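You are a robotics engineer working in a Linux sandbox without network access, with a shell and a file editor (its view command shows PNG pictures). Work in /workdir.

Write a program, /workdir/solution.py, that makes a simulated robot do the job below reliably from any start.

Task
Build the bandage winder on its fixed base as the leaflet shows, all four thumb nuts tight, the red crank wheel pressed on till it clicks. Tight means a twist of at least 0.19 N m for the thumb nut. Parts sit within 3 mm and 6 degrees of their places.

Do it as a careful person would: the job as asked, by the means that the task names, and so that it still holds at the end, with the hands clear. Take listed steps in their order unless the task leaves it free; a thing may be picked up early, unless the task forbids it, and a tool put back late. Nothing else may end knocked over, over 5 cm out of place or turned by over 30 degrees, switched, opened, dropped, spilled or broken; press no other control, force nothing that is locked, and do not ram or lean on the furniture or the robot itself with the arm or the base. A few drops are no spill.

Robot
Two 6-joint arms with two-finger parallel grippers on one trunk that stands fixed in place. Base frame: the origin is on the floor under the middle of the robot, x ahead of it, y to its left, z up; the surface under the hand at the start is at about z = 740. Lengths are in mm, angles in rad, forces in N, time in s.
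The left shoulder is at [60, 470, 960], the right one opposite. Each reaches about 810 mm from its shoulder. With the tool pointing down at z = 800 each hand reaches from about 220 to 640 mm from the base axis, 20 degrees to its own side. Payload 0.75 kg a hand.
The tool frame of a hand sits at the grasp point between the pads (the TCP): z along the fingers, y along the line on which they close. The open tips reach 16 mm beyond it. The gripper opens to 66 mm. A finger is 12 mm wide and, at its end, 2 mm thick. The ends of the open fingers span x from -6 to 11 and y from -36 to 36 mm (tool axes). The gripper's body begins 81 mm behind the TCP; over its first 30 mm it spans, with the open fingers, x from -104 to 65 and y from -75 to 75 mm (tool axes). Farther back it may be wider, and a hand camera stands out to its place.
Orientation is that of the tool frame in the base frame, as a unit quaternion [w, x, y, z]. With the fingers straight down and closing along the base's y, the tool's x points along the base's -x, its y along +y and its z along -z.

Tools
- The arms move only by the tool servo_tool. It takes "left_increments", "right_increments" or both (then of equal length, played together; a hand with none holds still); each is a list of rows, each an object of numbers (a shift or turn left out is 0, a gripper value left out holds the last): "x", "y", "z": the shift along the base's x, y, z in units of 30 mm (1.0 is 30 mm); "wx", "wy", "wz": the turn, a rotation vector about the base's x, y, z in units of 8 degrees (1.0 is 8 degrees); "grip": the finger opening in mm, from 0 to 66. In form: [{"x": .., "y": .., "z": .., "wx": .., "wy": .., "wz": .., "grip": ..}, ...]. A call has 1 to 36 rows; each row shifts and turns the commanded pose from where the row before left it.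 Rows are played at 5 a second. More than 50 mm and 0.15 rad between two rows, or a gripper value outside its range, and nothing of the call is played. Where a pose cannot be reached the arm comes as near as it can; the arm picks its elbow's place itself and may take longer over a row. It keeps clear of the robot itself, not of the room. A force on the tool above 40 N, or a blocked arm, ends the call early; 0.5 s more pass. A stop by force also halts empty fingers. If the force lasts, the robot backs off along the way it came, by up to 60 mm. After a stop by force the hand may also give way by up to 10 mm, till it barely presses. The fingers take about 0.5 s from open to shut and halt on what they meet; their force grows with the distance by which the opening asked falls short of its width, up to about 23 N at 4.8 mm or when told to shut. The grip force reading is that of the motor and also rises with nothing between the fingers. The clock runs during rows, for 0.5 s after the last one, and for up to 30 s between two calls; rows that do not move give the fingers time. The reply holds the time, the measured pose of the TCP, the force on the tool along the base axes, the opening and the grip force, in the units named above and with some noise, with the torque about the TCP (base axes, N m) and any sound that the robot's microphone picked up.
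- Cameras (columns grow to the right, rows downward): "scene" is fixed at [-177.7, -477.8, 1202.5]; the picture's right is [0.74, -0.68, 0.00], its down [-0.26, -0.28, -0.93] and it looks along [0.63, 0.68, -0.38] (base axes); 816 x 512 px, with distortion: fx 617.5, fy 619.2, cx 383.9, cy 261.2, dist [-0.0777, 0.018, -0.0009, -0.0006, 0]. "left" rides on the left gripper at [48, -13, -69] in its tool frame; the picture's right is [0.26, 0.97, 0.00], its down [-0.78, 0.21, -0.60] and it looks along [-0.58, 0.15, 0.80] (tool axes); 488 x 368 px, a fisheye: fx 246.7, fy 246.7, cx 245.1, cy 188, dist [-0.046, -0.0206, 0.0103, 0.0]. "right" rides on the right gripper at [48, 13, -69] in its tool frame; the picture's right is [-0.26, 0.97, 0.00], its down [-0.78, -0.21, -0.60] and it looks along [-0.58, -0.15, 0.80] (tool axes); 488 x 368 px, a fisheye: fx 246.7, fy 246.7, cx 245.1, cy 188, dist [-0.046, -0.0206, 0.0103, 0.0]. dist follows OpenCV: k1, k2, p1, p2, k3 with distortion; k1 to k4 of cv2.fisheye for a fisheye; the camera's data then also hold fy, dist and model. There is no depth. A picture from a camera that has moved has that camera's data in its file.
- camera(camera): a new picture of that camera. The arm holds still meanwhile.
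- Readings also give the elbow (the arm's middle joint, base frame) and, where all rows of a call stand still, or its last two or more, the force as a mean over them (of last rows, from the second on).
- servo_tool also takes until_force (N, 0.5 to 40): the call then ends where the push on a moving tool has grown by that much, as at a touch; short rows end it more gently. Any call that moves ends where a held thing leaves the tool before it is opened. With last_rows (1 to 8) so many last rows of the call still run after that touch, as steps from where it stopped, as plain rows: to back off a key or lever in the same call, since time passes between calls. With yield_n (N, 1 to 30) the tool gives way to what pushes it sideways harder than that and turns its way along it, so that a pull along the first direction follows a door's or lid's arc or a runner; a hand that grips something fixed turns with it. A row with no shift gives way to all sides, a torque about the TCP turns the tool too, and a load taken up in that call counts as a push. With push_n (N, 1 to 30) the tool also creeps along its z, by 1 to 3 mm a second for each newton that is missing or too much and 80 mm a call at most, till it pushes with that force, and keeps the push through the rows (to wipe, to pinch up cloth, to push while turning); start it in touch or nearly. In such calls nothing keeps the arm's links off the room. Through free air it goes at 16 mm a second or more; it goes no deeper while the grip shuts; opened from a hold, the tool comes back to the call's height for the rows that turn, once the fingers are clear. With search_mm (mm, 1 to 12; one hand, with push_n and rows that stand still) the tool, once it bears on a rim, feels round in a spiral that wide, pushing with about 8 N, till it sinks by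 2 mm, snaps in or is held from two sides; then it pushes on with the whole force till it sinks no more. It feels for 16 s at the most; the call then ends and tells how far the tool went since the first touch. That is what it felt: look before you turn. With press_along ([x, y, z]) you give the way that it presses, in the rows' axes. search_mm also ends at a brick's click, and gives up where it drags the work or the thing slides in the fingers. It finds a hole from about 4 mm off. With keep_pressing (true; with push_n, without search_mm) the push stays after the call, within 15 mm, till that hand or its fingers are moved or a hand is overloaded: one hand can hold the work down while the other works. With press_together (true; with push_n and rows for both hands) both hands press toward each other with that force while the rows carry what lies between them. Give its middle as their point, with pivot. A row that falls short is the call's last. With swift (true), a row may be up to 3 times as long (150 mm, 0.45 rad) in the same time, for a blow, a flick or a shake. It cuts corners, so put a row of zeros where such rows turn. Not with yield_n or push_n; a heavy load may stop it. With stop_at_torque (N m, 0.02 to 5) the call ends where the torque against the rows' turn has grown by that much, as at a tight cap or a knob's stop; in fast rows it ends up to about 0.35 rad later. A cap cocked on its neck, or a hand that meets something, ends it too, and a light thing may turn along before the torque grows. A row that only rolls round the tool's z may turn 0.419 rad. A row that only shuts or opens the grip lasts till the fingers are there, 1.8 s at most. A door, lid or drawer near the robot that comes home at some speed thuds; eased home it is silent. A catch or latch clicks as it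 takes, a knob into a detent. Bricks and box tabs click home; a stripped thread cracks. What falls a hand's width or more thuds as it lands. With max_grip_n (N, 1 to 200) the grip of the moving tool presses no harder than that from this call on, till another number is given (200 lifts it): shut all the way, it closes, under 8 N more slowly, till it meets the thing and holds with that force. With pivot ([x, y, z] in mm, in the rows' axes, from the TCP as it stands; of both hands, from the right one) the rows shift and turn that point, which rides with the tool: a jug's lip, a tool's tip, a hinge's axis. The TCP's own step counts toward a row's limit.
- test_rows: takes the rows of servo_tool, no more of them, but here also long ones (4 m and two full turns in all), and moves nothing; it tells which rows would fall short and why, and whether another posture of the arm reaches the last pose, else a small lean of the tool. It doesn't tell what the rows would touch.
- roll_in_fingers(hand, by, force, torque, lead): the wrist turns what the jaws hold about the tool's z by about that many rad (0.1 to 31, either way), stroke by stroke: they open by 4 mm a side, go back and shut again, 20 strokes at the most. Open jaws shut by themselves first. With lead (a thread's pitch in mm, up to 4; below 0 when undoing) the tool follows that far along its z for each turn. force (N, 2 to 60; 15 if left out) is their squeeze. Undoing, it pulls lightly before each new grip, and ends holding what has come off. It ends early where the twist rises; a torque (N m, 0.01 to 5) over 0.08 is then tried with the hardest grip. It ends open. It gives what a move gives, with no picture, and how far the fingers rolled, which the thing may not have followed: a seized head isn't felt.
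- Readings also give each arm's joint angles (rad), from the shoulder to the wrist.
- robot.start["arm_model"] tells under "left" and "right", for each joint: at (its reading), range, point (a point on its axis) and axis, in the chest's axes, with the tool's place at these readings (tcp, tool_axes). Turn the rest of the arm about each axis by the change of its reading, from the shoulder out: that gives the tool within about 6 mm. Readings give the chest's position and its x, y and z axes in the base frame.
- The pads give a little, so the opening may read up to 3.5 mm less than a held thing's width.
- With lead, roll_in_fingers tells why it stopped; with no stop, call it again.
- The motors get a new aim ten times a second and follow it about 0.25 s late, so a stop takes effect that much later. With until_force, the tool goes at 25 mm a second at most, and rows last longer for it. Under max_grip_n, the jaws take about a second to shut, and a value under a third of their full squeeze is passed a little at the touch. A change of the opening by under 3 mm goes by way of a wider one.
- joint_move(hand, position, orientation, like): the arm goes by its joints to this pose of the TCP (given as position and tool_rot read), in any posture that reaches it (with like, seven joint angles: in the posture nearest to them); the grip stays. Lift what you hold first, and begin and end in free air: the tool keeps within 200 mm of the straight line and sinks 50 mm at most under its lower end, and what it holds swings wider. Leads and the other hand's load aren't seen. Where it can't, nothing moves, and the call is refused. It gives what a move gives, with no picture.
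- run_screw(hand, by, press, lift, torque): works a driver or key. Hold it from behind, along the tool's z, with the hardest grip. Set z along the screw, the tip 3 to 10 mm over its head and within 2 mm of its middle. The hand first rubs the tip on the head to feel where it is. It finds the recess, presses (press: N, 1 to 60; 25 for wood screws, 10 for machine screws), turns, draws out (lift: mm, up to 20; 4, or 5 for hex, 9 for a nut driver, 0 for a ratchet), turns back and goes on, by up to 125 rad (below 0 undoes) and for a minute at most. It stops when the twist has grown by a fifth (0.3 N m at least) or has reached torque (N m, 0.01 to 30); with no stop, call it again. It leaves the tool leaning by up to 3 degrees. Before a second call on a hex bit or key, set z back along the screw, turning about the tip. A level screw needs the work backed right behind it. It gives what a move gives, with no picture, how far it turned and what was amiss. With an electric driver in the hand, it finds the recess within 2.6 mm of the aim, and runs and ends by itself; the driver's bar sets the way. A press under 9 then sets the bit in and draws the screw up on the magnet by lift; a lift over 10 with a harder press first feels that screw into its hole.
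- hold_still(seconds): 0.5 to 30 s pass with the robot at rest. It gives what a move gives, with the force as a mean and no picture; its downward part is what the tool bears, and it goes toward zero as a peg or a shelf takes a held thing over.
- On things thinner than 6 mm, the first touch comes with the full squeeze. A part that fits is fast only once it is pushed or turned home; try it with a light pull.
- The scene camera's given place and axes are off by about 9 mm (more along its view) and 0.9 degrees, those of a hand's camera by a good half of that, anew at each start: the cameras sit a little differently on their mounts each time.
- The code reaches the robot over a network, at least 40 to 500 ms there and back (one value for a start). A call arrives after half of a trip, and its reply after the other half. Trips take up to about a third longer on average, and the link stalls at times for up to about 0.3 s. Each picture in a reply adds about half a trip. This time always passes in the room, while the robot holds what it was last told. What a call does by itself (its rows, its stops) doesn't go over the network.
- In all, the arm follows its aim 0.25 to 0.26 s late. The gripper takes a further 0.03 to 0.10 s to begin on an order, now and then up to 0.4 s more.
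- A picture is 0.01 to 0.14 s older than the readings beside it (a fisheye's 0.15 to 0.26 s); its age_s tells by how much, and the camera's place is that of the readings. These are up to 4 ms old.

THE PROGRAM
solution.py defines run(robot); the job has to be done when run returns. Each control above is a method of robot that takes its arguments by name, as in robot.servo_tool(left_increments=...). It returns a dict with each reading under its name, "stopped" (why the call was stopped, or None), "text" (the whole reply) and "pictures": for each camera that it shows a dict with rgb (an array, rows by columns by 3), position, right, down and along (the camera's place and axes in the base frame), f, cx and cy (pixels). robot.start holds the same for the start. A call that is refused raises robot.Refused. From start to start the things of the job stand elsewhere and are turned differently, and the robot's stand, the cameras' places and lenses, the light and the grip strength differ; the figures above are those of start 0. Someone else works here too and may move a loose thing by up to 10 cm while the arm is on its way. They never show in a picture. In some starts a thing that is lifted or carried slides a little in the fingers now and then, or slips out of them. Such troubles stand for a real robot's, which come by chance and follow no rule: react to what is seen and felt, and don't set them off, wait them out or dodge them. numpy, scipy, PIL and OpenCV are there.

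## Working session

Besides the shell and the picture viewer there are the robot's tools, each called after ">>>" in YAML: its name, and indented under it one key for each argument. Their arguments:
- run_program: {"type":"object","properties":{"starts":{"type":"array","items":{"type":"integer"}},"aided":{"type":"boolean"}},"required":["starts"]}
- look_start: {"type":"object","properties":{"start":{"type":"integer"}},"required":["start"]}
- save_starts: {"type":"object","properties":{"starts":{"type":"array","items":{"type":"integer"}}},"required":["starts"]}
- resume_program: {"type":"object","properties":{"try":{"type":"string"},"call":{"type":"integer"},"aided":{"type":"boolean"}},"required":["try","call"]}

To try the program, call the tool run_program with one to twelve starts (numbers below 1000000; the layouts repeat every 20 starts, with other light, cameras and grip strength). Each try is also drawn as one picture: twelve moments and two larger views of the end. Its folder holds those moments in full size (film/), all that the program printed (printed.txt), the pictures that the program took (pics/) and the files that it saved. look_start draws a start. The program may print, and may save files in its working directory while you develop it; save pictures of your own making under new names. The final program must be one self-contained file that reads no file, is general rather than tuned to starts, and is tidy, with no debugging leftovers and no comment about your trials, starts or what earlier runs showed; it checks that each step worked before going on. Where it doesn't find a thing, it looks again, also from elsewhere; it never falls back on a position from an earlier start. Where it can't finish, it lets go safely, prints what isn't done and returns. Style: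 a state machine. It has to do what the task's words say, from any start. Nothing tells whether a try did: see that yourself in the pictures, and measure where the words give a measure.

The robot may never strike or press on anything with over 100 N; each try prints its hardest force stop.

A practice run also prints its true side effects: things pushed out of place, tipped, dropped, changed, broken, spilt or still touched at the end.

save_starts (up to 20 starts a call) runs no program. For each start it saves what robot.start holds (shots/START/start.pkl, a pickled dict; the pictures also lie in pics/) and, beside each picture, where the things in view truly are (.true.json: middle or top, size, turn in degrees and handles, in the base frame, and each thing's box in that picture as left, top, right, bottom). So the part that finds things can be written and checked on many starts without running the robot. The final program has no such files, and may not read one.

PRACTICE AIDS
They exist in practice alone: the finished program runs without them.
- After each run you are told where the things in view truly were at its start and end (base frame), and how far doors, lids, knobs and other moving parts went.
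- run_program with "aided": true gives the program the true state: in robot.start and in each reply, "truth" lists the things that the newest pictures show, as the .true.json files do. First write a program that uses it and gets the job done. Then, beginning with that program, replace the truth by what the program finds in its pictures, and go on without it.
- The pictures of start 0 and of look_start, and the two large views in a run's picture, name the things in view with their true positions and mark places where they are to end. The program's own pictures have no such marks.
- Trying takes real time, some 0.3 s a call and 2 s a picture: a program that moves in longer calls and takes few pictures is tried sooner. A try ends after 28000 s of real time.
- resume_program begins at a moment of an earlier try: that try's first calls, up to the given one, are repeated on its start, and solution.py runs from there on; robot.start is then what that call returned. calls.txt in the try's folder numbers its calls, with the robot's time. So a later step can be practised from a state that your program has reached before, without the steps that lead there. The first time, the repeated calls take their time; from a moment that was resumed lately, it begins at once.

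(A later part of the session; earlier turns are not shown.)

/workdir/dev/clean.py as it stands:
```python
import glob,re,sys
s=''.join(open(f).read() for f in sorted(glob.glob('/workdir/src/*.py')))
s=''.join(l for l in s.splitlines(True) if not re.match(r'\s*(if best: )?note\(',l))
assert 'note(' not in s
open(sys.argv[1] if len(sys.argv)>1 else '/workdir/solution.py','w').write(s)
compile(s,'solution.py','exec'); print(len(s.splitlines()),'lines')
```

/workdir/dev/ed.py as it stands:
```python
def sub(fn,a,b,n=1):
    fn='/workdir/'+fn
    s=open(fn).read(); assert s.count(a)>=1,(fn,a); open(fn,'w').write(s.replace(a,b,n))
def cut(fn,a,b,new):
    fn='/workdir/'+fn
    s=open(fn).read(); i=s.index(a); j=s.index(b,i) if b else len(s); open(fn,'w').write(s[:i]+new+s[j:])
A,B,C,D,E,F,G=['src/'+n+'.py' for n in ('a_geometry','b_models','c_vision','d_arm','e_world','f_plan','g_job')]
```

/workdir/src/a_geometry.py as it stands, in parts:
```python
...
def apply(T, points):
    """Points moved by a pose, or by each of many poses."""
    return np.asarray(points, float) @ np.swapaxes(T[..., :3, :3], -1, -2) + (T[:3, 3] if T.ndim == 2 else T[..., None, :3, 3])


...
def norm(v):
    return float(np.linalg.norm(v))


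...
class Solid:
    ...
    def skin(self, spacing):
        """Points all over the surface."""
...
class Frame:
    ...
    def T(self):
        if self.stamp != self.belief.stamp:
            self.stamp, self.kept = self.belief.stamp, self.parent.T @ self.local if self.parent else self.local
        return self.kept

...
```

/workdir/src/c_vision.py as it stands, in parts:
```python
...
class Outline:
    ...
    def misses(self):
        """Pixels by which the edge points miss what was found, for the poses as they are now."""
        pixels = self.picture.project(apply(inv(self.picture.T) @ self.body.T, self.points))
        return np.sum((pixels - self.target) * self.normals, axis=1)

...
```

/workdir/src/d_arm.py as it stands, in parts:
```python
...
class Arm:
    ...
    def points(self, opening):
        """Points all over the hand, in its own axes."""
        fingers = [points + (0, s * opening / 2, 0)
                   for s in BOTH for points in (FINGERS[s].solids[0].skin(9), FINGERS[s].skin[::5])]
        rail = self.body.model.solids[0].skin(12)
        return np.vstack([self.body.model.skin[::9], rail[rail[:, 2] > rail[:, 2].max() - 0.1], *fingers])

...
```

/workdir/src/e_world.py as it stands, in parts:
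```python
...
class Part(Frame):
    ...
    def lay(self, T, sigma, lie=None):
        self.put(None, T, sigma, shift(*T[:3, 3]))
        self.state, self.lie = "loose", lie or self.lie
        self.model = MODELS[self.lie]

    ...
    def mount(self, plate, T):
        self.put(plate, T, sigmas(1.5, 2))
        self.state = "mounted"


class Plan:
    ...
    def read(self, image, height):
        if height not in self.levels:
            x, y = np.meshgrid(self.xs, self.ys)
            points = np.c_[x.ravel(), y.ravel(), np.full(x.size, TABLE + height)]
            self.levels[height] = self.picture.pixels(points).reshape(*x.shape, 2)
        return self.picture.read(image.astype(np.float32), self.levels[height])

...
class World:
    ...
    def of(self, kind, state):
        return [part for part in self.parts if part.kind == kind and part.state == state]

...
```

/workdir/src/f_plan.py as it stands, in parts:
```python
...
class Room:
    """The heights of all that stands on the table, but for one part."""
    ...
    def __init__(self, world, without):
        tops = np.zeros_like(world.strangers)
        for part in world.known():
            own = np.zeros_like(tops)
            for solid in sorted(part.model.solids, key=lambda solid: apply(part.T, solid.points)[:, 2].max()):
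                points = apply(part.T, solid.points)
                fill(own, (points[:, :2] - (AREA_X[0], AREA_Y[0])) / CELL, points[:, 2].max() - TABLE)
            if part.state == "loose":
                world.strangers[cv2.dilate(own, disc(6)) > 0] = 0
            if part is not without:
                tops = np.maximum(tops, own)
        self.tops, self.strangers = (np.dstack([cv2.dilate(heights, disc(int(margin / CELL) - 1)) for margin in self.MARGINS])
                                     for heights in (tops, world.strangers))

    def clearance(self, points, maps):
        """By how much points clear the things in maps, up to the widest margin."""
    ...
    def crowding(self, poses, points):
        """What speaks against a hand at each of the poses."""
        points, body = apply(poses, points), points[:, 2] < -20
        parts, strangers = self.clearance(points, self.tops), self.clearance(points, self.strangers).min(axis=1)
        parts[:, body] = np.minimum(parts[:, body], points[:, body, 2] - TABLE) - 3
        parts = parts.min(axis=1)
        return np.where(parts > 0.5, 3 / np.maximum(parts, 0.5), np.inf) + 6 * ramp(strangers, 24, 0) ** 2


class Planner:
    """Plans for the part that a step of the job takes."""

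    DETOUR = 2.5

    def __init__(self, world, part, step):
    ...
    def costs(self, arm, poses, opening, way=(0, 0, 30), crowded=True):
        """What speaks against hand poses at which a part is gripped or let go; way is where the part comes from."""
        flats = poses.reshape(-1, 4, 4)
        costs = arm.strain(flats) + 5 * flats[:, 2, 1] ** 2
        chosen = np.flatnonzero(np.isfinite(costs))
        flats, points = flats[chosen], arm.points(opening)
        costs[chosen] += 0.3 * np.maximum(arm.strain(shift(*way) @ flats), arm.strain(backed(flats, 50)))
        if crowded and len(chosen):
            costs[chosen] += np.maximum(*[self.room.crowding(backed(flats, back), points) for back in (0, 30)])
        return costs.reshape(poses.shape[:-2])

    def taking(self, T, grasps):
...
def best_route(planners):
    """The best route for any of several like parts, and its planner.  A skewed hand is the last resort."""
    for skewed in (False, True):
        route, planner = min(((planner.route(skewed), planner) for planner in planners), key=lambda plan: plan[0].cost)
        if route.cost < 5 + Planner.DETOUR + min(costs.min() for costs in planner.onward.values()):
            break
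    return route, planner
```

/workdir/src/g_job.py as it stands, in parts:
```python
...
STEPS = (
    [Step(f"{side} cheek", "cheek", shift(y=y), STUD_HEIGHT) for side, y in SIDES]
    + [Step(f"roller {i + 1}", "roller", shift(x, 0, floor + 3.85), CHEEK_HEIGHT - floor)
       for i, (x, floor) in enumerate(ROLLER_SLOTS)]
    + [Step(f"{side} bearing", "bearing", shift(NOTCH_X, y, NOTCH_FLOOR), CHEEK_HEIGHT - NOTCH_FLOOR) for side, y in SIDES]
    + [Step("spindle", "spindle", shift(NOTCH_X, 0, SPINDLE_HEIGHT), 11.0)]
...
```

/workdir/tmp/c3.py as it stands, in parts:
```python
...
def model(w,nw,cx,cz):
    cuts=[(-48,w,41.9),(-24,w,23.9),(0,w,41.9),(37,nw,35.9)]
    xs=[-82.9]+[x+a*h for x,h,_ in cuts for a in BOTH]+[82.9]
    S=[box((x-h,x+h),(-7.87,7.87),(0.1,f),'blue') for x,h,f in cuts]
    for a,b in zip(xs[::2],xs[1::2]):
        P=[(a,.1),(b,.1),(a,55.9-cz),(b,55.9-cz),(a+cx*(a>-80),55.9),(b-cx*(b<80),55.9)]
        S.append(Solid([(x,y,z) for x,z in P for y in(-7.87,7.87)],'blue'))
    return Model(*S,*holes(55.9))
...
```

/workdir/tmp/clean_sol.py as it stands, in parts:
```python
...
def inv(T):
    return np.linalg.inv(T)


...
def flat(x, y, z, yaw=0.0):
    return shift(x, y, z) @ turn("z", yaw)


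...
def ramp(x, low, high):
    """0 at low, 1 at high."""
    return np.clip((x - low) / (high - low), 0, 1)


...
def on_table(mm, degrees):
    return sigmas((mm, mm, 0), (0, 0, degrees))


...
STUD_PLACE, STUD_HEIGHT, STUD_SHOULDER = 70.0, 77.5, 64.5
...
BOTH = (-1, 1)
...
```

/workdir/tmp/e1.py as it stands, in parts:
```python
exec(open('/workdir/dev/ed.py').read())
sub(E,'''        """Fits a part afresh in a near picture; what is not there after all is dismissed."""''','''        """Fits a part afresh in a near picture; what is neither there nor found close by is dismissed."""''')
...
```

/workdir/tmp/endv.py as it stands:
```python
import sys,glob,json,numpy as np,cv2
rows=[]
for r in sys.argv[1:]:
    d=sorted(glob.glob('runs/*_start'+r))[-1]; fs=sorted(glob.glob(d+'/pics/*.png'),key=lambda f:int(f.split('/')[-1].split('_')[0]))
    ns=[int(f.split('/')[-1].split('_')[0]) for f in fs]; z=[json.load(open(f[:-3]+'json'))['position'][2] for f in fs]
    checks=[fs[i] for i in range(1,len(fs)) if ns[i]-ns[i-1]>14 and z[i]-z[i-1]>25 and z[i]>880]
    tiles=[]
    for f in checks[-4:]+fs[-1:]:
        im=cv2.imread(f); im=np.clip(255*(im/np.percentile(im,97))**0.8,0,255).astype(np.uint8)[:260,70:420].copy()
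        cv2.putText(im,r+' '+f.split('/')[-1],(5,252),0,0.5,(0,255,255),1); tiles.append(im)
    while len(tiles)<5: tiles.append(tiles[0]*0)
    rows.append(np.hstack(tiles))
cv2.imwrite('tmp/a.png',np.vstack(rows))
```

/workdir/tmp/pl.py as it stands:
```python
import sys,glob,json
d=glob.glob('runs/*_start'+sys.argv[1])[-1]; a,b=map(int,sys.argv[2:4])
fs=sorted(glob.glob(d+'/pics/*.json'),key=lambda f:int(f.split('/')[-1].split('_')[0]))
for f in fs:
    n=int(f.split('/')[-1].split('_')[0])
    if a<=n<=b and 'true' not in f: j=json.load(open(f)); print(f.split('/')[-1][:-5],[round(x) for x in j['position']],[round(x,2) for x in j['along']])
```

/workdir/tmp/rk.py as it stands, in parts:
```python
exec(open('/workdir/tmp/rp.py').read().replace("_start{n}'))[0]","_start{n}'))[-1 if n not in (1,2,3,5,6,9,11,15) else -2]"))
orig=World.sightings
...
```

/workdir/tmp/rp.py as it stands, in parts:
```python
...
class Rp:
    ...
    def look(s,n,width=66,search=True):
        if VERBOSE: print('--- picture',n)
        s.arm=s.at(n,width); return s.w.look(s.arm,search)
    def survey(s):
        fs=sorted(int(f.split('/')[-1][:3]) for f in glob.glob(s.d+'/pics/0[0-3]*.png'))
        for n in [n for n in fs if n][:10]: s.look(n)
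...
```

```bash
cd /workdir && cat > tmp/r77.py <<'E'
exec(open('/workdir/tmp/rp.py').read())
r=Rp(77); r.survey(); w=r.w
part=min(w.of('nut','loose'),key=lambda p:norm(p.T[:2,3]-(634,172)))
r.look(33,38,False); r.look(35,38,False)
step=next(s for s in STEPS if s.kind=='nut')
studs=apply(w.plate.T,np.array([(a*70,b*70,z) for a in BOTH for b in BOTH for z in np.arange(30,78,2.5)]))
def report(route,pl):
    d=[round(float(np.linalg.norm(apply(route.goal,s.skin(2))[:,None]-studs,axis=2).min())-3,1) for s in route.arm.body.model.solids]
    print(round(route.cost,2),route.arm.side,route.skewed,'z',route.goal[:3,2].round(2),'y',route.goal[:3,1].round(2),'stud dist per solid',d,'crowd',pl.room.crowding(route.goal[None],route.arm.points(38)))
for k in range(4):
    route,pl=best_route([Planner(w,part,step)]); report(route,pl)
    if not hasattr(w,'misses'): break
    w.misses.append(route.goal)
E
OMP_NUM_THREADS=1 python tmp/r77.py; sed -n 125,165p src/a_geometry.py
```

```text
3.9 left False z [ 0.55 -0.11 -0.83] y [0.2  0.98 0.  ] stud dist per solid [-1.8, -2.1, 21.8, 5.2, 9.2, 67.1, 42.8] crowd [1.]
MATERIALS = ("other", "brown", "label", "steel", "blue", "wood", "brass", "cream", "red", "black",
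             "finger", "hole")
MATERIAL = {name: i for i, name in enumerate(MATERIALS)}
GLOSSY = [MATERIAL[name] for name in ("brown", "blue", "wood")]     # these mirror at a glancing angle


class Solid:
    def __init__(self, points, material):
        self.points = np.asarray(points, float)
        self.material = MATERIAL[material]
        hull = ConvexHull(self.points)
        self.planes = hull.equations[np.unique(hull.equations.round(5) + 0.0, axis=0, return_index=True)[1]]
        edges, faces = [], []
        for i, (corners, neighbours) in enumerate(zip(hull.simplices, hull.neighbors)):
            for k, j in enumerate(neighbours):
                if j > i and hull.equations[i, :3] @ hull.equations[j, :3] < 0.9999:
                    edges.append(np.delete(corners, k))
                    faces.append(hull.equations[[i, j]])
        self.edges, self.faces = np.array(edges), np.array(faces)
        self.triangles = self.points[hull.simplices]

    def skin(self, spacing):
        """Points all over the surface."""
        points = [self.points]
        for corners in self.triangles:
            n = int(np.linalg.norm(corners - np.roll(corners, 1, axis=0), axis=1).max() / spacing) + 1
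            points.append(np.array([(i, j, n - i - j) for i in range(n + 1) for j in range(n + 1 - i)]) @ corners / n)
        return np.vstack(points)


def box(xs, ys, zs, material):
    return Solid(list(itertools.product(xs, ys, zs)), material)


def rod(axis, span, radius, material, at=(0, 0), sides=16):
    """A prism along an axis; at is its middle in the two other axes."""
    angles = (np.arange(sides) + 0.5) * 2 * np.pi / sides
    ring = np.c_[np.cos(angles), np.sin(angles)] * 2 / (1 + np.cos(np.pi / sides))
    return Solid(np.vstack([np.insert(ring * radius + at, "xyz".index(axis), end, axis=1) for end in span]), material)
```

```bash
cd /workdir && cat > tmp/e2.py <<'E'
exec(open('/workdir/dev/ed.py').read())
sub(F,'''                                     for heights in (tops, world.strangers))
''','''                                     for heights in (tops, world.strangers))
        self.studs = apply(world.plate.T, np.array([(a * STUD_PLACE, b * STUD_PLACE, STUD_HEIGHT) for a in BOTH for b in BOTH]))
''')
sub(F,'''+ 6 * ramp(strangers, 24, 0) ** 2
''','''+ 6 * ramp(strangers, 24, 0) ** 2

    def snagging(self, poses, body):
        """What speaks against a hand whose body meets a stud, which is thin enough to pass between its points."""
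        tips = apply(inv(poses), self.studs)
        gaps = [(tips @ solid.planes[:, :3].T + solid.planes[:, 3]).max(axis=-1) for solid in body.solids]
        return 20 * ramp(np.min(gaps, axis=(0, 2)), 6, -2) ** 2
''')
sub(F,'''for back in (0, 30)])
''','''for back in (0, 30)])
            costs[chosen] += self.room.snagging(flats, arm.body.model)
''')
E
python tmp/e2.py; export OMP_NUM_THREADS=1; python tmp/r77.py; cat > tmp/sn.py <<'E'
exec(open('/workdir/tmp/rp.py').read())
new=Room.snagging; old=lambda s,p,b:0
for xy in ((490,120),(440,170),(440,70),(490,70),(540,70)):
    r=Rp(77); w=r.w; w.plate.lay(flat(*xy,758,0),on_table(1,1)); out=[]
    for s in STEPS:
        part=w.of(s.kind,'unseen')[0]; res=[]
        for f in (old,new):
            Room.snagging=f; pl=Planner(w,part,s); res.append([pl.onward[a] for a in w.arms])
        for a,o,n in zip('LR',*res):
            good=o<o.min()+3
            if good.any() and np.any(n[good]>o[good]+0.05): out.append((s.name,a,round(float(o.min()),2),round(float(n.min()),2),int(np.sum(n[good]>o[good]+0.05)),int(good.sum())))
        part.mount(w.plate,s.seat)
    print(xy,out,flush=True)
E
time timeout 200 python tmp/sn.py
```

```text
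4.33 left False z [ 0.44 -0.09 -0.89] y [0.2  0.98 0.  ] stud dist per solid [7.7, 11.2, 25.4, 5.2, 9.2, 81.0, 56.7] crowd [0.5]
(490, 120) [('roller 2', 'R', 2.35, 2.35, 2, 32)]
(440, 170) [('roller 2', 'R', 3.39, 3.39, 2, 22)]
(440, 70) [('roller 1', 'R', 0.82, 0.82, 4, 36), ('roller 2', 'R', 0.87, 0.87, 6, 66)]
(490, 70) [('roller 1', 'R', 1.72, 1.96, 4, 22), ('roller 2', 'R', 1.21, 1.21, 4, 56), ('roller 3', 'R', 1.91, 1.91, 2, 42)]
(540, 70) [('roller 2', 'R', 1.84, 1.84, 2, 34), ('roller 3', 'R', 7.17, 7.17, 2, 4)]
real	0m22.929s
user	0m20.958s
sys	0m0.835s
```

```bash
cd /workdir && grep -c "snagging" src/f_plan.py && python dev/clean.py && python tmp/unused.py solution.py; diff bak/solution_030.py solution.py; rm -rf bak/src_033; cp -r src bak/src_033; cp solution.py bak/solution_033.py; OMP_NUM_THREADS=1 python -c "import solution; print('imports')"; ls -d runs/03*
```

```text
2
2155 lines
longest line 128 0
1509a1510
>         self.studs = apply(world.plate.T, np.array([(a * STUD_PLACE, b * STUD_PLACE, STUD_HEIGHT) for a in BOTH for b in BOTH]))
1527a1529,1534
>     def snagging(self, poses, body):
>         """What speaks against a hand whose body meets a stud, which is thin enough to pass between its points."""
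>         tips = apply(inv(poses), self.studs)
>         gaps = [(tips @ solid.planes[:, :3].T + solid.planes[:, 3]).max(axis=-1) for solid in body.solids]
>         return 20 * ramp(np.min(gaps, axis=(0, 2)), 6, -2) ** 2
> 
1554a1562
>             costs[chosen] += self.room.snagging(flats, arm.body.model)
imports
runs/032_start75
runs/032_start76
runs/032_start77
runs/032_start78
runs/032_start90
```

>>> run_program:
  starts: [97,79,88,94,84]

```text
start 97: the program ran to its end; ended at 2192 s after 971 calls; force stops 0; side effects: none; picture: runs/034_start97/film.png
truly, at the start (base frame, mm): winder cheek middle [487.0, -38.0, 768.0], turned -88.0 degrees; brass bearing middle [323.0, 488.0, 750.0], turned -144.0 degrees; clamp bar middle [519.0, -177.0, 746.0], turned -74.0 degrees; winder cheek middle [505.0, -87.0, 768.0], turned -81.0 degrees; brass bearing middle [332.0, 108.0, 750.0], turned -104.0 degrees; clamp bar middle [566.0, -294.0, 746.0], turned 90.0 degrees; guide roller middle [402.0, 345.0, 760.0], turned 5.0 degrees; guide roller middle [442.0, 349.0, 760.0], turned 5.0 degrees; guide roller middle [482.0, 352.0, 760.0], turned 5.0 degrees; winder spindle middle [523.0, 346.0, 761.0], turned 5.0 degrees; thumb nut middle [634.0, 172.0, 748.0], turned -43.0 degrees; thumb nut middle [363.0, 18.0, 748.0], turned -158.0 degrees; thumb nut middle [294.0, 7.0, 748.0], turned -32.0 degrees; thumb nut middle [369.0, -27.0, 748.0], turned 4.0 degrees; crank wheel middle [521.0, 509.0, 762.0], turned -55.0 degrees; solution cup middle [380.0, -385.0, 758.0], turned -90.0 degrees
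truly, at the end (base frame, mm): winder cheek middle [491.0, 49.0, 786.0], turned -90.0 degrees; clamp bar middle [490.0, 190.0, 820.0], turned 90.0 degrees; winder cheek middle [491.0, 190.0, 786.0], turned -90.0 degrees; brass bearing middle [528.0, 191.0, 804.0], turned -90.0 degrees; clamp bar middle [490.0, 49.0, 820.0], turned 90.0 degrees; guide roller middle [467.0, 120.0, 786.0], turned 180.0 degrees; guide roller middle [491.0, 119.0, 804.0], turned 0.0 degrees; guide roller middle [442.0, 119.0, 804.0], turned 0.0 degrees; winder spindle middle [528.0, 111.0, 807.0], turned 0.0 degrees; thumb nut middle [560.0, 50.0, 834.0], turned -50.0 degrees; thumb nut middle [420.0, 50.0, 834.0], turned -122.0 degrees; thumb nut middle [560.0, 190.0, 834.0], turned -13.0 degrees; thumb nut middle [420.0, 190.0, 834.0], turned -55.0 degrees; crank wheel middle [529.0, 11.0, 807.0], turned -180.0 degrees; solution cup middle [380.0, -385.0, 758.0], turned -90.0 degrees; tank seal middle [380.0, -480.0, 747.0], turned -90.0 degrees
Trouble in pick: the left arm stopped in row 8 (left hand): the held thing left the tool; the commanded pose is now the measured one.
The far right nut holds against 0.48 N m.
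The far left nut holds against 0.59 N m.
The near right nut holds against 0.59 N m.
The near left nut holds against 0.58 N m.
The winder is built.

start 79: the program ran to its end; ended at 2094 s after 848 calls; force stops 0; side effects: none; picture: runs/034_start79/film.png
truly, at the start (base frame, mm): winder cheek middle [535.0, -67.0, 768.0], turned -76.0 degrees; brass bearing middle [611.0, 192.0, 750.0], turned 130.0 degrees; clamp bar middle [470.0, -210.0, 746.0], turned -90.0 degrees; winder cheek middle [539.0, -158.0, 768.0], turned -76.0 degrees; brass bearing middle [302.0, 234.0, 750.0], turned -87.0 degrees; clamp bar middle [381.0, -328.0, 746.0], turned -116.0 degrees; guide roller middle [396.0, 275.0, 760.0], turned 2.0 degrees; guide roller middle [436.0, 276.0, 760.0], turned 2.0 degrees; guide roller middle [476.0, 278.0, 760.0], turned 2.0 degrees; winder spindle middle [516.0, 269.0, 761.0], turned 2.0 degrees; thumb nut middle [263.0, -90.0, 748.0], turned 145.0 degrees; thumb nut middle [309.0, 99.0, 748.0], turned -12.0 degrees; thumb nut middle [340.0, -127.0, 748.0], turned -103.0 degrees; thumb nut middle [268.0, 43.0, 748.0], turned 36.0 degrees; crank wheel middle [321.0, 345.0, 762.0], turned 1.0 degrees; notched rest middle [457.0, 277.0, 751.0], turned -88.0 degrees
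truly, at the end (base frame, mm): winder cheek middle [440.0, 0.0, 786.0], turned -90.0 degrees; winder cheek middle [441.0, 140.0, 786.0], turned -90.0 degrees; clamp bar middle [441.0, 0.0, 820.0], turned -90.0 degrees; guide roller middle [417.0, 68.0, 786.0], turned 0.0 degrees; guide roller middle [392.0, 70.0, 804.0], turned 0.0 degrees; guide roller middle [441.0, 70.0, 804.0], turned 0.0 degrees; winder spindle middle [477.0, 60.0, 807.0], turned 0.0 degrees; thumb nut middle [370.0, 140.0, 834.0], turned -23.0 degrees; thumb nut middle [370.0, 0.0, 834.0], turned 1.0 degrees; crank wheel middle [478.0, -40.0, 807.0], turned -180.0 degrees; solution cup middle [330.0, -435.0, 758.0], turned -90.0 degrees; tank seal middle [330.0, -530.0, 747.0], turned -90.0 degrees; round face mask middle [425.0, -435.0, 767.0], turned 90.0 degrees; splash guard middle [425.0, -530.0, 756.0], turned -90.0 degrees; mist chamber middle [520.0, -435.0, 777.0], turned 90.0 degrees; notched rest middle [454.0, 277.0, 751.0], turned -89.0 degrees
The far right nut holds against 0.53 N m.
The far left nut holds against 0.58 N m.
The near right nut holds against 0.55 N m.
The near left nut holds against 0.50 N m.
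The winder is built.

start 88: the program ran to its end; ended at 2605 s after 1102 calls; force stops 0; side effects: none; picture: runs/034_start88/film.png
truly, at the start (base frame, mm): winder cheek middle [509.0, -88.0, 768.0], turned -76.0 degrees; brass bearing middle [345.0, 300.0, 750.0], turned 17.0 degrees; clamp bar middle [687.0, 125.0, 746.0], turned 3.0 degrees; winder cheek middle [604.0, -161.0, 768.0], turned -104.0 degrees; brass bearing middle [464.0, 459.0, 750.0], turned 91.0 degrees; clamp bar middle [569.0, -325.0, 746.0], turned -115.0 degrees; guide roller middle [440.0, 350.0, 760.0], turned -8.0 degrees; guide roller middle [480.0, 345.0, 760.0], turned -8.0 degrees; guide roller middle [519.0, 339.0, 760.0], turned -8.0 degrees; winder spindle middle [558.0, 324.0, 761.0], turned -8.0 degrees; thumb nut middle [359.0, 96.0, 748.0], turned 105.0 degrees; thumb nut middle [356.0, 253.0, 748.0], turned 178.0 degrees; thumb nut middle [363.0, -23.0, 748.0], turned -13.0 degrees; thumb nut middle [415.0, -239.0, 748.0], turned -64.0 degrees; crank wheel middle [662.0, 263.0, 762.0], turned -123.0 degrees; notched rest middle [500.0, 342.0, 751.0], turned -98.0 degrees
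truly, at the end (base frame, mm): winder cheek middle [541.0, 140.0, 786.0], turned -90.0 degrees; clamp bar middle [540.0, 139.0, 820.0], turned -90.0 degrees; winder cheek middle [541.0, 0.0, 786.0], turned -90.0 degrees; brass bearing middle [578.0, 0.0, 804.0], turned -90.0 degrees; clamp bar middle [541.0, 0.0, 820.0], turned -90.0 degrees; guide roller middle [516.0, 69.0, 786.0], turned 0.0 degrees; guide roller middle [493.0, 69.0, 804.0], turned 0.0 degrees; guide roller middle [541.0, 69.0, 804.0], turned 0.0 degrees; winder spindle middle [577.0, 60.0, 807.0], turned 0.0 degrees; thumb nut middle [470.0, 0.0, 834.0], turned 83.0 degrees; thumb nut middle [610.0, 140.0, 834.0], turned 131.0 degrees; thumb nut middle [610.0, 0.0, 834.0], turned -75.0 degrees; thumb nut middle [470.0, 140.0, 834.0], turned 19.0 degrees; crank wheel middle [578.0, -41.0, 807.0], turned 0.0 degrees; solution cup middle [430.0, -435.0, 758.0], turned -90.0 degrees; tank seal middle [430.0, -530.0, 747.0], turned -90.0 degrees
Trouble in insert: the right bearing does not go in.
Trouble in push_home: the right bearing does not go home.
The far right nut holds against 0.53 N m.
The far left nut holds against 0.58 N m.
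The near right nut holds against 0.63 N m.
The near left nut holds against 0.57 N m.
The winder is built.

start 94: the program ran to its end; ended at 2037 s after 921 calls; force stops 0; side effects: none; picture: runs/034_start94/film.png
truly, at the start (base frame, mm): winder cheek middle [472.0, -32.0, 768.0], turned 118.0 degrees; brass bearing middle [399.0, 532.0, 750.0], turned 103.0 degrees; clamp bar middle [659.0, -92.0, 746.0], turned 44.0 degrees; winder cheek middle [490.0, -103.0, 768.0], turned -88.0 degrees; brass bearing middle [620.0, 398.0, 750.0], turned -49.0 degrees; clamp bar middle [644.0, -262.0, 746.0], turned 14.0 degrees; guide roller middle [423.0, 390.0, 760.0], turned 6.0 degrees; guide roller middle [463.0, 394.0, 760.0], turned 6.0 degrees; guide roller middle [502.0, 398.0, 760.0], turned 6.0 degrees; winder spindle middle [543.0, 392.0, 761.0], turned 6.0 degrees; thumb nut middle [342.0, 148.0, 748.0], turned 142.0 degrees; thumb nut middle [357.0, -140.0, 748.0], turned -2.0 degrees; thumb nut middle [399.0, -245.0, 748.0], turned -40.0 degrees; thumb nut middle [327.0, 19.0, 748.0], turned 171.0 degrees; crank wheel middle [323.0, 262.0, 762.0], turned -81.0 degrees; notched rest middle [483.0, 396.0, 751.0], turned -84.0 degrees
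truly, at the end (base frame, mm): winder cheek middle [490.0, 50.0, 786.0], turned -90.0 degrees; brass bearing middle [526.0, 191.0, 804.0], turned -90.0 degrees; clamp bar middle [490.0, 49.0, 820.0], turned 90.0 degrees; winder cheek middle [490.0, 190.0, 786.0], turned -90.0 degrees; brass bearing middle [527.0, 49.0, 804.0], turned -90.0 degrees; clamp bar middle [491.0, 189.0, 820.0], turned 90.0 degrees; guide roller middle [466.0, 120.0, 786.0], turned 0.0 degrees; guide roller middle [442.0, 119.0, 804.0], turned 0.0 degrees; guide roller middle [489.0, 119.0, 804.0], turned 0.0 degrees; winder spindle middle [527.0, 111.0, 807.0], turned 0.0 degrees; thumb nut middle [560.0, 50.0, 834.0], turned 120.0 degrees; thumb nut middle [420.0, 50.0, 834.0], turned -36.0 degrees; thumb nut middle [420.0, 190.0, 834.0], turned 52.0 degrees; thumb nut middle [560.0, 190.0, 834.0], turned -168.0 degrees; crank wheel middle [527.0, 11.0, 807.0], turned -180.0 degrees; solution cup middle [380.0, -385.0, 758.0], turned -90.0 degrees
The far right nut holds against 0.67 N m.
The far left nut holds against 0.63 N m.
The near right nut holds against 0.62 N m.
The near left nut holds against 0.66 N m.
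The winder is built.

start 84: the program ran to its end; ended at 1944 s after 895 calls; force stops 0; side effects: none; picture: runs/034_start84/film.png
truly, at the start (base frame, mm): winder cheek middle [535.0, -59.0, 768.0], turned -104.0 degrees; brass bearing middle [369.0, 80.0, 750.0], turned 86.0 degrees; clamp bar middle [467.0, -142.0, 746.0], turned -97.0 degrees; winder cheek middle [636.0, -331.0, 768.0], turned -107.0 degrees; brass bearing middle [285.0, 116.0, 750.0], turned 141.0 degrees; clamp bar middle [320.0, -34.0, 746.0], turned -163.0 degrees; guide roller middle [494.0, 357.0, 760.0], turned -14.0 degrees; guide roller middle [532.0, 348.0, 760.0], turned -14.0 degrees; guide roller middle [571.0, 338.0, 760.0], turned -14.0 degrees; winder spindle middle [608.0, 319.0, 761.0], turned -14.0 degrees; thumb nut middle [313.0, -222.0, 748.0], turned -29.0 degrees; thumb nut middle [356.0, -375.0, 748.0], turned 43.0 degrees; thumb nut middle [405.0, -232.0, 748.0], turned -131.0 degrees; thumb nut middle [446.0, -337.0, 748.0], turned -23.0 degrees; crank wheel middle [318.0, 208.0, 762.0], turned 74.0 degrees; notched rest middle [553.0, 343.0, 751.0], turned -104.0 degrees
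truly, at the end (base frame, mm): winder cheek middle [491.0, 0.0, 786.0], turned -90.0 degrees; brass bearing middle [528.0, -1.0, 804.0], turned 90.0 degrees; clamp bar middle [490.0, 0.0, 820.0], turned -90.0 degrees; winder cheek middle [491.0, 140.0, 786.0], turned -90.0 degrees; brass bearing middle [528.0, 140.0, 804.0], turned -90.0 degrees; clamp bar middle [491.0, 139.0, 820.0], turned -90.0 degrees; guide roller middle [467.0, 69.0, 786.0], turned 0.0 degrees; guide roller middle [443.0, 70.0, 804.0], turned -180.0 degrees; guide roller middle [491.0, 70.0, 804.0], turned -180.0 degrees; winder spindle middle [528.0, 61.0, 807.0], turned 0.0 degrees; thumb nut middle [560.0, 0.0, 834.0], turned 69.0 degrees; thumb nut middle [420.0, 140.0, 834.0], turned 170.0 degrees; thumb nut middle [560.0, 140.0, 834.0], turned -50.0 degrees; thumb nut middle [420.0, 0.0, 834.0], turned -169.0 degrees; crank wheel middle [527.0, -39.0, 807.0], turned 179.0 degrees; solution cup middle [380.0, -435.0, 758.0], turned -90.0 degrees
The far right nut holds against 0.39 N m.
The far left nut holds against 0.50 N m.
The near right nut holds against 0.56 N m.
The near left nut holds against 0.47 N m.
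The winder is built.
```

```bash
cd /workdir; sed -i 's/ns\[i\]-ns\[i-1\]>14/ns[i]-ns[i-1]>11/' tmp/endv.py; python tmp/endv.py 97 79 88 94 84; python tmp/pl.py 88 250 480 | awk '{printf "%s %s %s %s | ", $1,$2,$3,$4} END {print ""}'
```

```text
250_left [411, 445, 899] | 252_left [410, 445, 855] | 259_left [283, 87, 856] | 264_left [284, 86, 877] | 268_right [369, 12, 917] | 270_right [364, 27, 874] | 278_right [553, -20, 951] | 280_right [560, -26, 921] | 286_right [560, -22, 916] | 288_right [559, -20, 915] | 291_right [560, -21, 915] | 294_right [556, -25, 917] | 300_right [560, -21, 915] | 302_right [560, -21, 915] | 305_right [561, -24, 917] | 308_right [560, -25, 948] | 314_right [562, -24, 915] | 316_right [562, -24, 915] | 319_right [562, -24, 915] | 322_right [558, -25, 925] | 328_right [562, -24, 915] | 330_right [562, -24, 915] | 333_right [561, -23, 915] | 337_right [391, -198, 863] | 342_right [383, -190, 887] | 344_right [354, -176, 898] | 346_right [368, -184, 855] | 353_right [548, -20, 954] | 355_right [539, -22, 915] | 360_right [537, -20, 895] | 363_right [559, -20, 914] | 368_right [561, -19, 909] | 371_right [561, -20, 903] | 374_right [560, -21, 900] | 377_right [561, -21, 896] | 380_right [480, -196, 861] | 386_right [465, -189, 881] | 388_right [445, -175, 897] | 390_right [461, -184, 856] | 396_right [546, -19, 952] | 398_right [549, -20, 922] | 402_right [549, -21, 898] | 406_right [559, -18, 892] | 409_right [541, -20, 934] | 413_left [570, 344, 920] | 415_left [569, 332, 873] | 421_left [556, 63, 947] | 424_left [563, 63, 921] | 427_left [566, 63, 905] | 429_left [569, 61, 900] | 432_left [564, 72, 950] | 435_left [393, 193, 904] | 437_left [398, 194, 857] | 443_left [565, 150, 954] | 445_left [566, 150, 942] | 449_left [566, 150, 924] | 451_left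 [565, 150, 910] | 453_left [567, 149, 909] | 456_left [564, 149, 955] | 460_right [446, -264, 836] | 462_right [463, -273, 796] | 468_right [430, 8, 896] | 471_right [432, 8, 880] | 476_right [431, 8, 852] | 478_right [433, 8, 855] | 480_right [434, 9, 855] | 
```

>>> run_program:
  starts: [80,81,86]

```text
start 80: the program ran to its end; ended at 1907 s after 840 calls; force stops 0; side effects: none; picture: runs/035_start80/film.png
truly, at the start (base frame, mm): winder cheek middle [579.0, 132.0, 768.0], turned 4.0 degrees; brass bearing middle [460.0, 528.0, 750.0], turned 5.0 degrees; clamp bar middle [458.0, -148.0, 746.0], turned -112.0 degrees; winder cheek middle [405.0, -42.0, 768.0], turned -77.0 degrees; brass bearing middle [625.0, 318.0, 750.0], turned 18.0 degrees; clamp bar middle [358.0, 37.0, 746.0], turned 95.0 degrees; guide roller middle [347.0, 379.0, 760.0], turned 3.0 degrees; guide roller middle [387.0, 381.0, 760.0], turned 3.0 degrees; guide roller middle [427.0, 383.0, 760.0], turned 3.0 degrees; winder spindle middle [468.0, 376.0, 761.0], turned 3.0 degrees; thumb nut middle [527.0, -19.0, 748.0], turned -173.0 degrees; thumb nut middle [497.0, 29.0, 748.0], turned -110.0 degrees; thumb nut middle [376.0, -239.0, 748.0], turned -173.0 degrees; thumb nut middle [496.0, -222.0, 748.0], turned -153.0 degrees; crank wheel middle [278.0, 433.0, 762.0], turned -98.0 degrees; notched rest middle [408.0, 382.0, 751.0], turned -87.0 degrees
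truly, at the end (base frame, mm): winder cheek middle [441.0, 240.0, 786.0], turned -90.0 degrees; brass bearing middle [477.0, 240.0, 804.0], turned 90.0 degrees; clamp bar middle [440.0, 99.0, 820.0], turned -90.0 degrees; winder cheek middle [441.0, 100.0, 786.0], turned -90.0 degrees; brass bearing middle [478.0, 100.0, 804.0], turned 90.0 degrees; clamp bar middle [441.0, 240.0, 820.0], turned 90.0 degrees; guide roller middle [440.0, 169.0, 804.0], turned 0.0 degrees; guide roller middle [393.0, 169.0, 804.0], turned 0.0 degrees; guide roller middle [417.0, 170.0, 786.0], turned 0.0 degrees; winder spindle middle [478.0, 161.0, 807.0], turned 1.0 degrees; thumb nut middle [510.0, 100.0, 834.0], turned -116.0 degrees; thumb nut middle [370.0, 240.0, 834.0], turned 166.0 degrees; thumb nut middle [370.0, 100.0, 834.0], turned 8.0 degrees; thumb nut middle [510.0, 240.0, 834.0], turned -92.0 degrees; crank wheel middle [479.0, 61.0, 807.0], turned -179.0 degrees; tank seal middle [330.0, -430.0, 747.0], turned -90.0 degrees
The far right nut holds against 0.53 N m.
The far left nut holds against 0.66 N m.
The near right nut holds against 0.58 N m.
The near left nut holds against 0.60 N m.
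The winder is built.

start 81: the program ran to its end; ended at 2550 s after 955 calls; force stops 0; side effects: none; picture: runs/035_start81/film.png
truly, at the start (base frame, mm): winder cheek middle [523.0, -33.0, 768.0], turned 71.0 degrees; brass bearing middle [379.0, 291.0, 750.0], turned -46.0 degrees; clamp bar middle [491.0, -152.0, 746.0], turned -85.0 degrees; winder cheek middle [472.0, -98.0, 768.0], turned -86.0 degrees; brass bearing middle [733.0, 336.0, 750.0], turned -84.0 degrees; clamp bar middle [590.0, -260.0, 746.0], turned 57.0 degrees; guide roller middle [480.0, 333.0, 760.0], turned 11.0 degrees; guide roller middle [519.0, 341.0, 760.0], turned 11.0 degrees; guide roller middle [559.0, 348.0, 760.0], turned 11.0 degrees; winder spindle middle [600.0, 346.0, 761.0], turned 11.0 degrees; thumb nut middle [446.0, -293.0, 748.0], turned -47.0 degrees; thumb nut middle [474.0, -242.0, 748.0], turned 99.0 degrees; thumb nut middle [337.0, -153.0, 748.0], turned -103.0 degrees; thumb nut middle [322.0, 239.0, 748.0], turned 65.0 degrees; crank wheel middle [334.0, 491.0, 762.0], turned 118.0 degrees; notched rest middle [540.0, 345.0, 751.0], turned -79.0 degrees
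truly, at the end (base frame, mm): winder cheek middle [490.0, 49.0, 786.0], turned -90.0 degrees; brass bearing middle [528.0, 191.0, 804.0], turned 90.0 degrees; clamp bar middle [489.0, 189.0, 820.0], turned 90.0 degrees; winder cheek middle [490.0, 190.0, 786.0], turned -90.0 degrees; clamp bar middle [490.0, 50.0, 820.0], turned 90.0 degrees; guide roller middle [466.0, 119.0, 786.0], turned 0.0 degrees; guide roller middle [442.0, 119.0, 804.0], turned 0.0 degrees; guide roller middle [490.0, 120.0, 804.0], turned 0.0 degrees; winder spindle middle [528.0, 112.0, 807.0], turned 0.0 degrees; thumb nut middle [420.0, 50.0, 834.0], turned 135.0 degrees; thumb nut middle [560.0, 190.0, 834.0], turned -30.0 degrees; thumb nut middle [560.0, 50.0, 834.0], turned -18.0 degrees; crank wheel middle [528.0, 12.0, 807.0], turned 0.0 degrees; solution cup middle [380.0, -385.0, 758.0], turned -90.0 degrees; tank seal middle [380.0, -480.0, 747.0], turned -90.0 degrees; round face mask middle [475.0, -385.0, 767.0], turned 90.0 degrees
The far right nut holds against 0.59 N m.
The far left nut holds against 0.60 N m.
The near right nut holds against 0.56 N m.
The near left nut holds against 0.50 N m.
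The winder is built.

start 86: the program ran to its end; ended at 2195 s after 1023 calls; force stops 0; side effects: none; picture: runs/035_start86/film.png
truly, at the start (base frame, mm): winder cheek middle [387.0, -302.0, 768.0], turned -101.0 degrees; brass bearing middle [310.0, 202.0, 750.0], turned -175.0 degrees; clamp bar middle [569.0, -191.0, 746.0], turned -90.0 degrees; winder cheek middle [446.0, -47.0, 768.0], turned 111.0 degrees; brass bearing middle [617.0, 263.0, 750.0], turned -136.0 degrees; clamp bar middle [646.0, -51.0, 746.0], turned 157.0 degrees; guide roller middle [490.0, 387.0, 760.0], turned 17.0 degrees; guide roller middle [528.0, 399.0, 760.0], turned 17.0 degrees; guide roller middle [566.0, 411.0, 760.0], turned 17.0 degrees; winder spindle middle [608.0, 413.0, 761.0], turned 17.0 degrees; thumb nut middle [352.0, 103.0, 748.0], turned 95.0 degrees; thumb nut middle [519.0, -298.0, 748.0], turned -50.0 degrees; thumb nut middle [410.0, -129.0, 748.0], turned -162.0 degrees; thumb nut middle [323.0, -181.0, 748.0], turned 54.0 degrees; crank wheel middle [365.0, 424.0, 762.0], turned 95.0 degrees; solution cup middle [380.0, -385.0, 758.0], turned -90.0 degrees
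truly, at the end (base frame, mm): winder cheek middle [491.0, 50.0, 786.0], turned -90.0 degrees; brass bearing middle [528.0, 50.0, 804.0], turned -90.0 degrees; clamp bar middle [491.0, 189.0, 820.0], turned -90.0 degrees; winder cheek middle [491.0, 190.0, 786.0], turned -90.0 degrees; brass bearing middle [528.0, 190.0, 804.0], turned -90.0 degrees; clamp bar middle [490.0, 49.0, 820.0], turned -90.0 degrees; guide roller middle [467.0, 119.0, 786.0], turned 0.0 degrees; guide roller middle [491.0, 118.0, 804.0], turned 0.0 degrees; guide roller middle [443.0, 119.0, 804.0], turned 180.0 degrees; winder spindle middle [528.0, 111.0, 807.0], turned 0.0 degrees; thumb nut middle [560.0, 50.0, 834.0], turned 57.0 degrees; thumb nut middle [420.0, 190.0, 834.0], turned -17.0 degrees; thumb nut middle [560.0, 190.0, 834.0], turned -75.0 degrees; thumb nut middle [420.0, 50.0, 834.0], turned 18.0 degrees; crank wheel middle [528.0, 11.0, 807.0], turned -180.0 degrees; solution cup middle [380.0, -385.0, 758.0], turned -90.0 degrees
Trouble in carry: the left arm stopped in row 9 (left hand): the held thing left the tool; the commanded pose is now the measured one.
The far right nut holds against 0.61 N m.
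The far left nut holds against 0.64 N m.
The near right nut holds against 0.63 N m.
The near left nut holds against 0.57 N m.
The winder is built.
```

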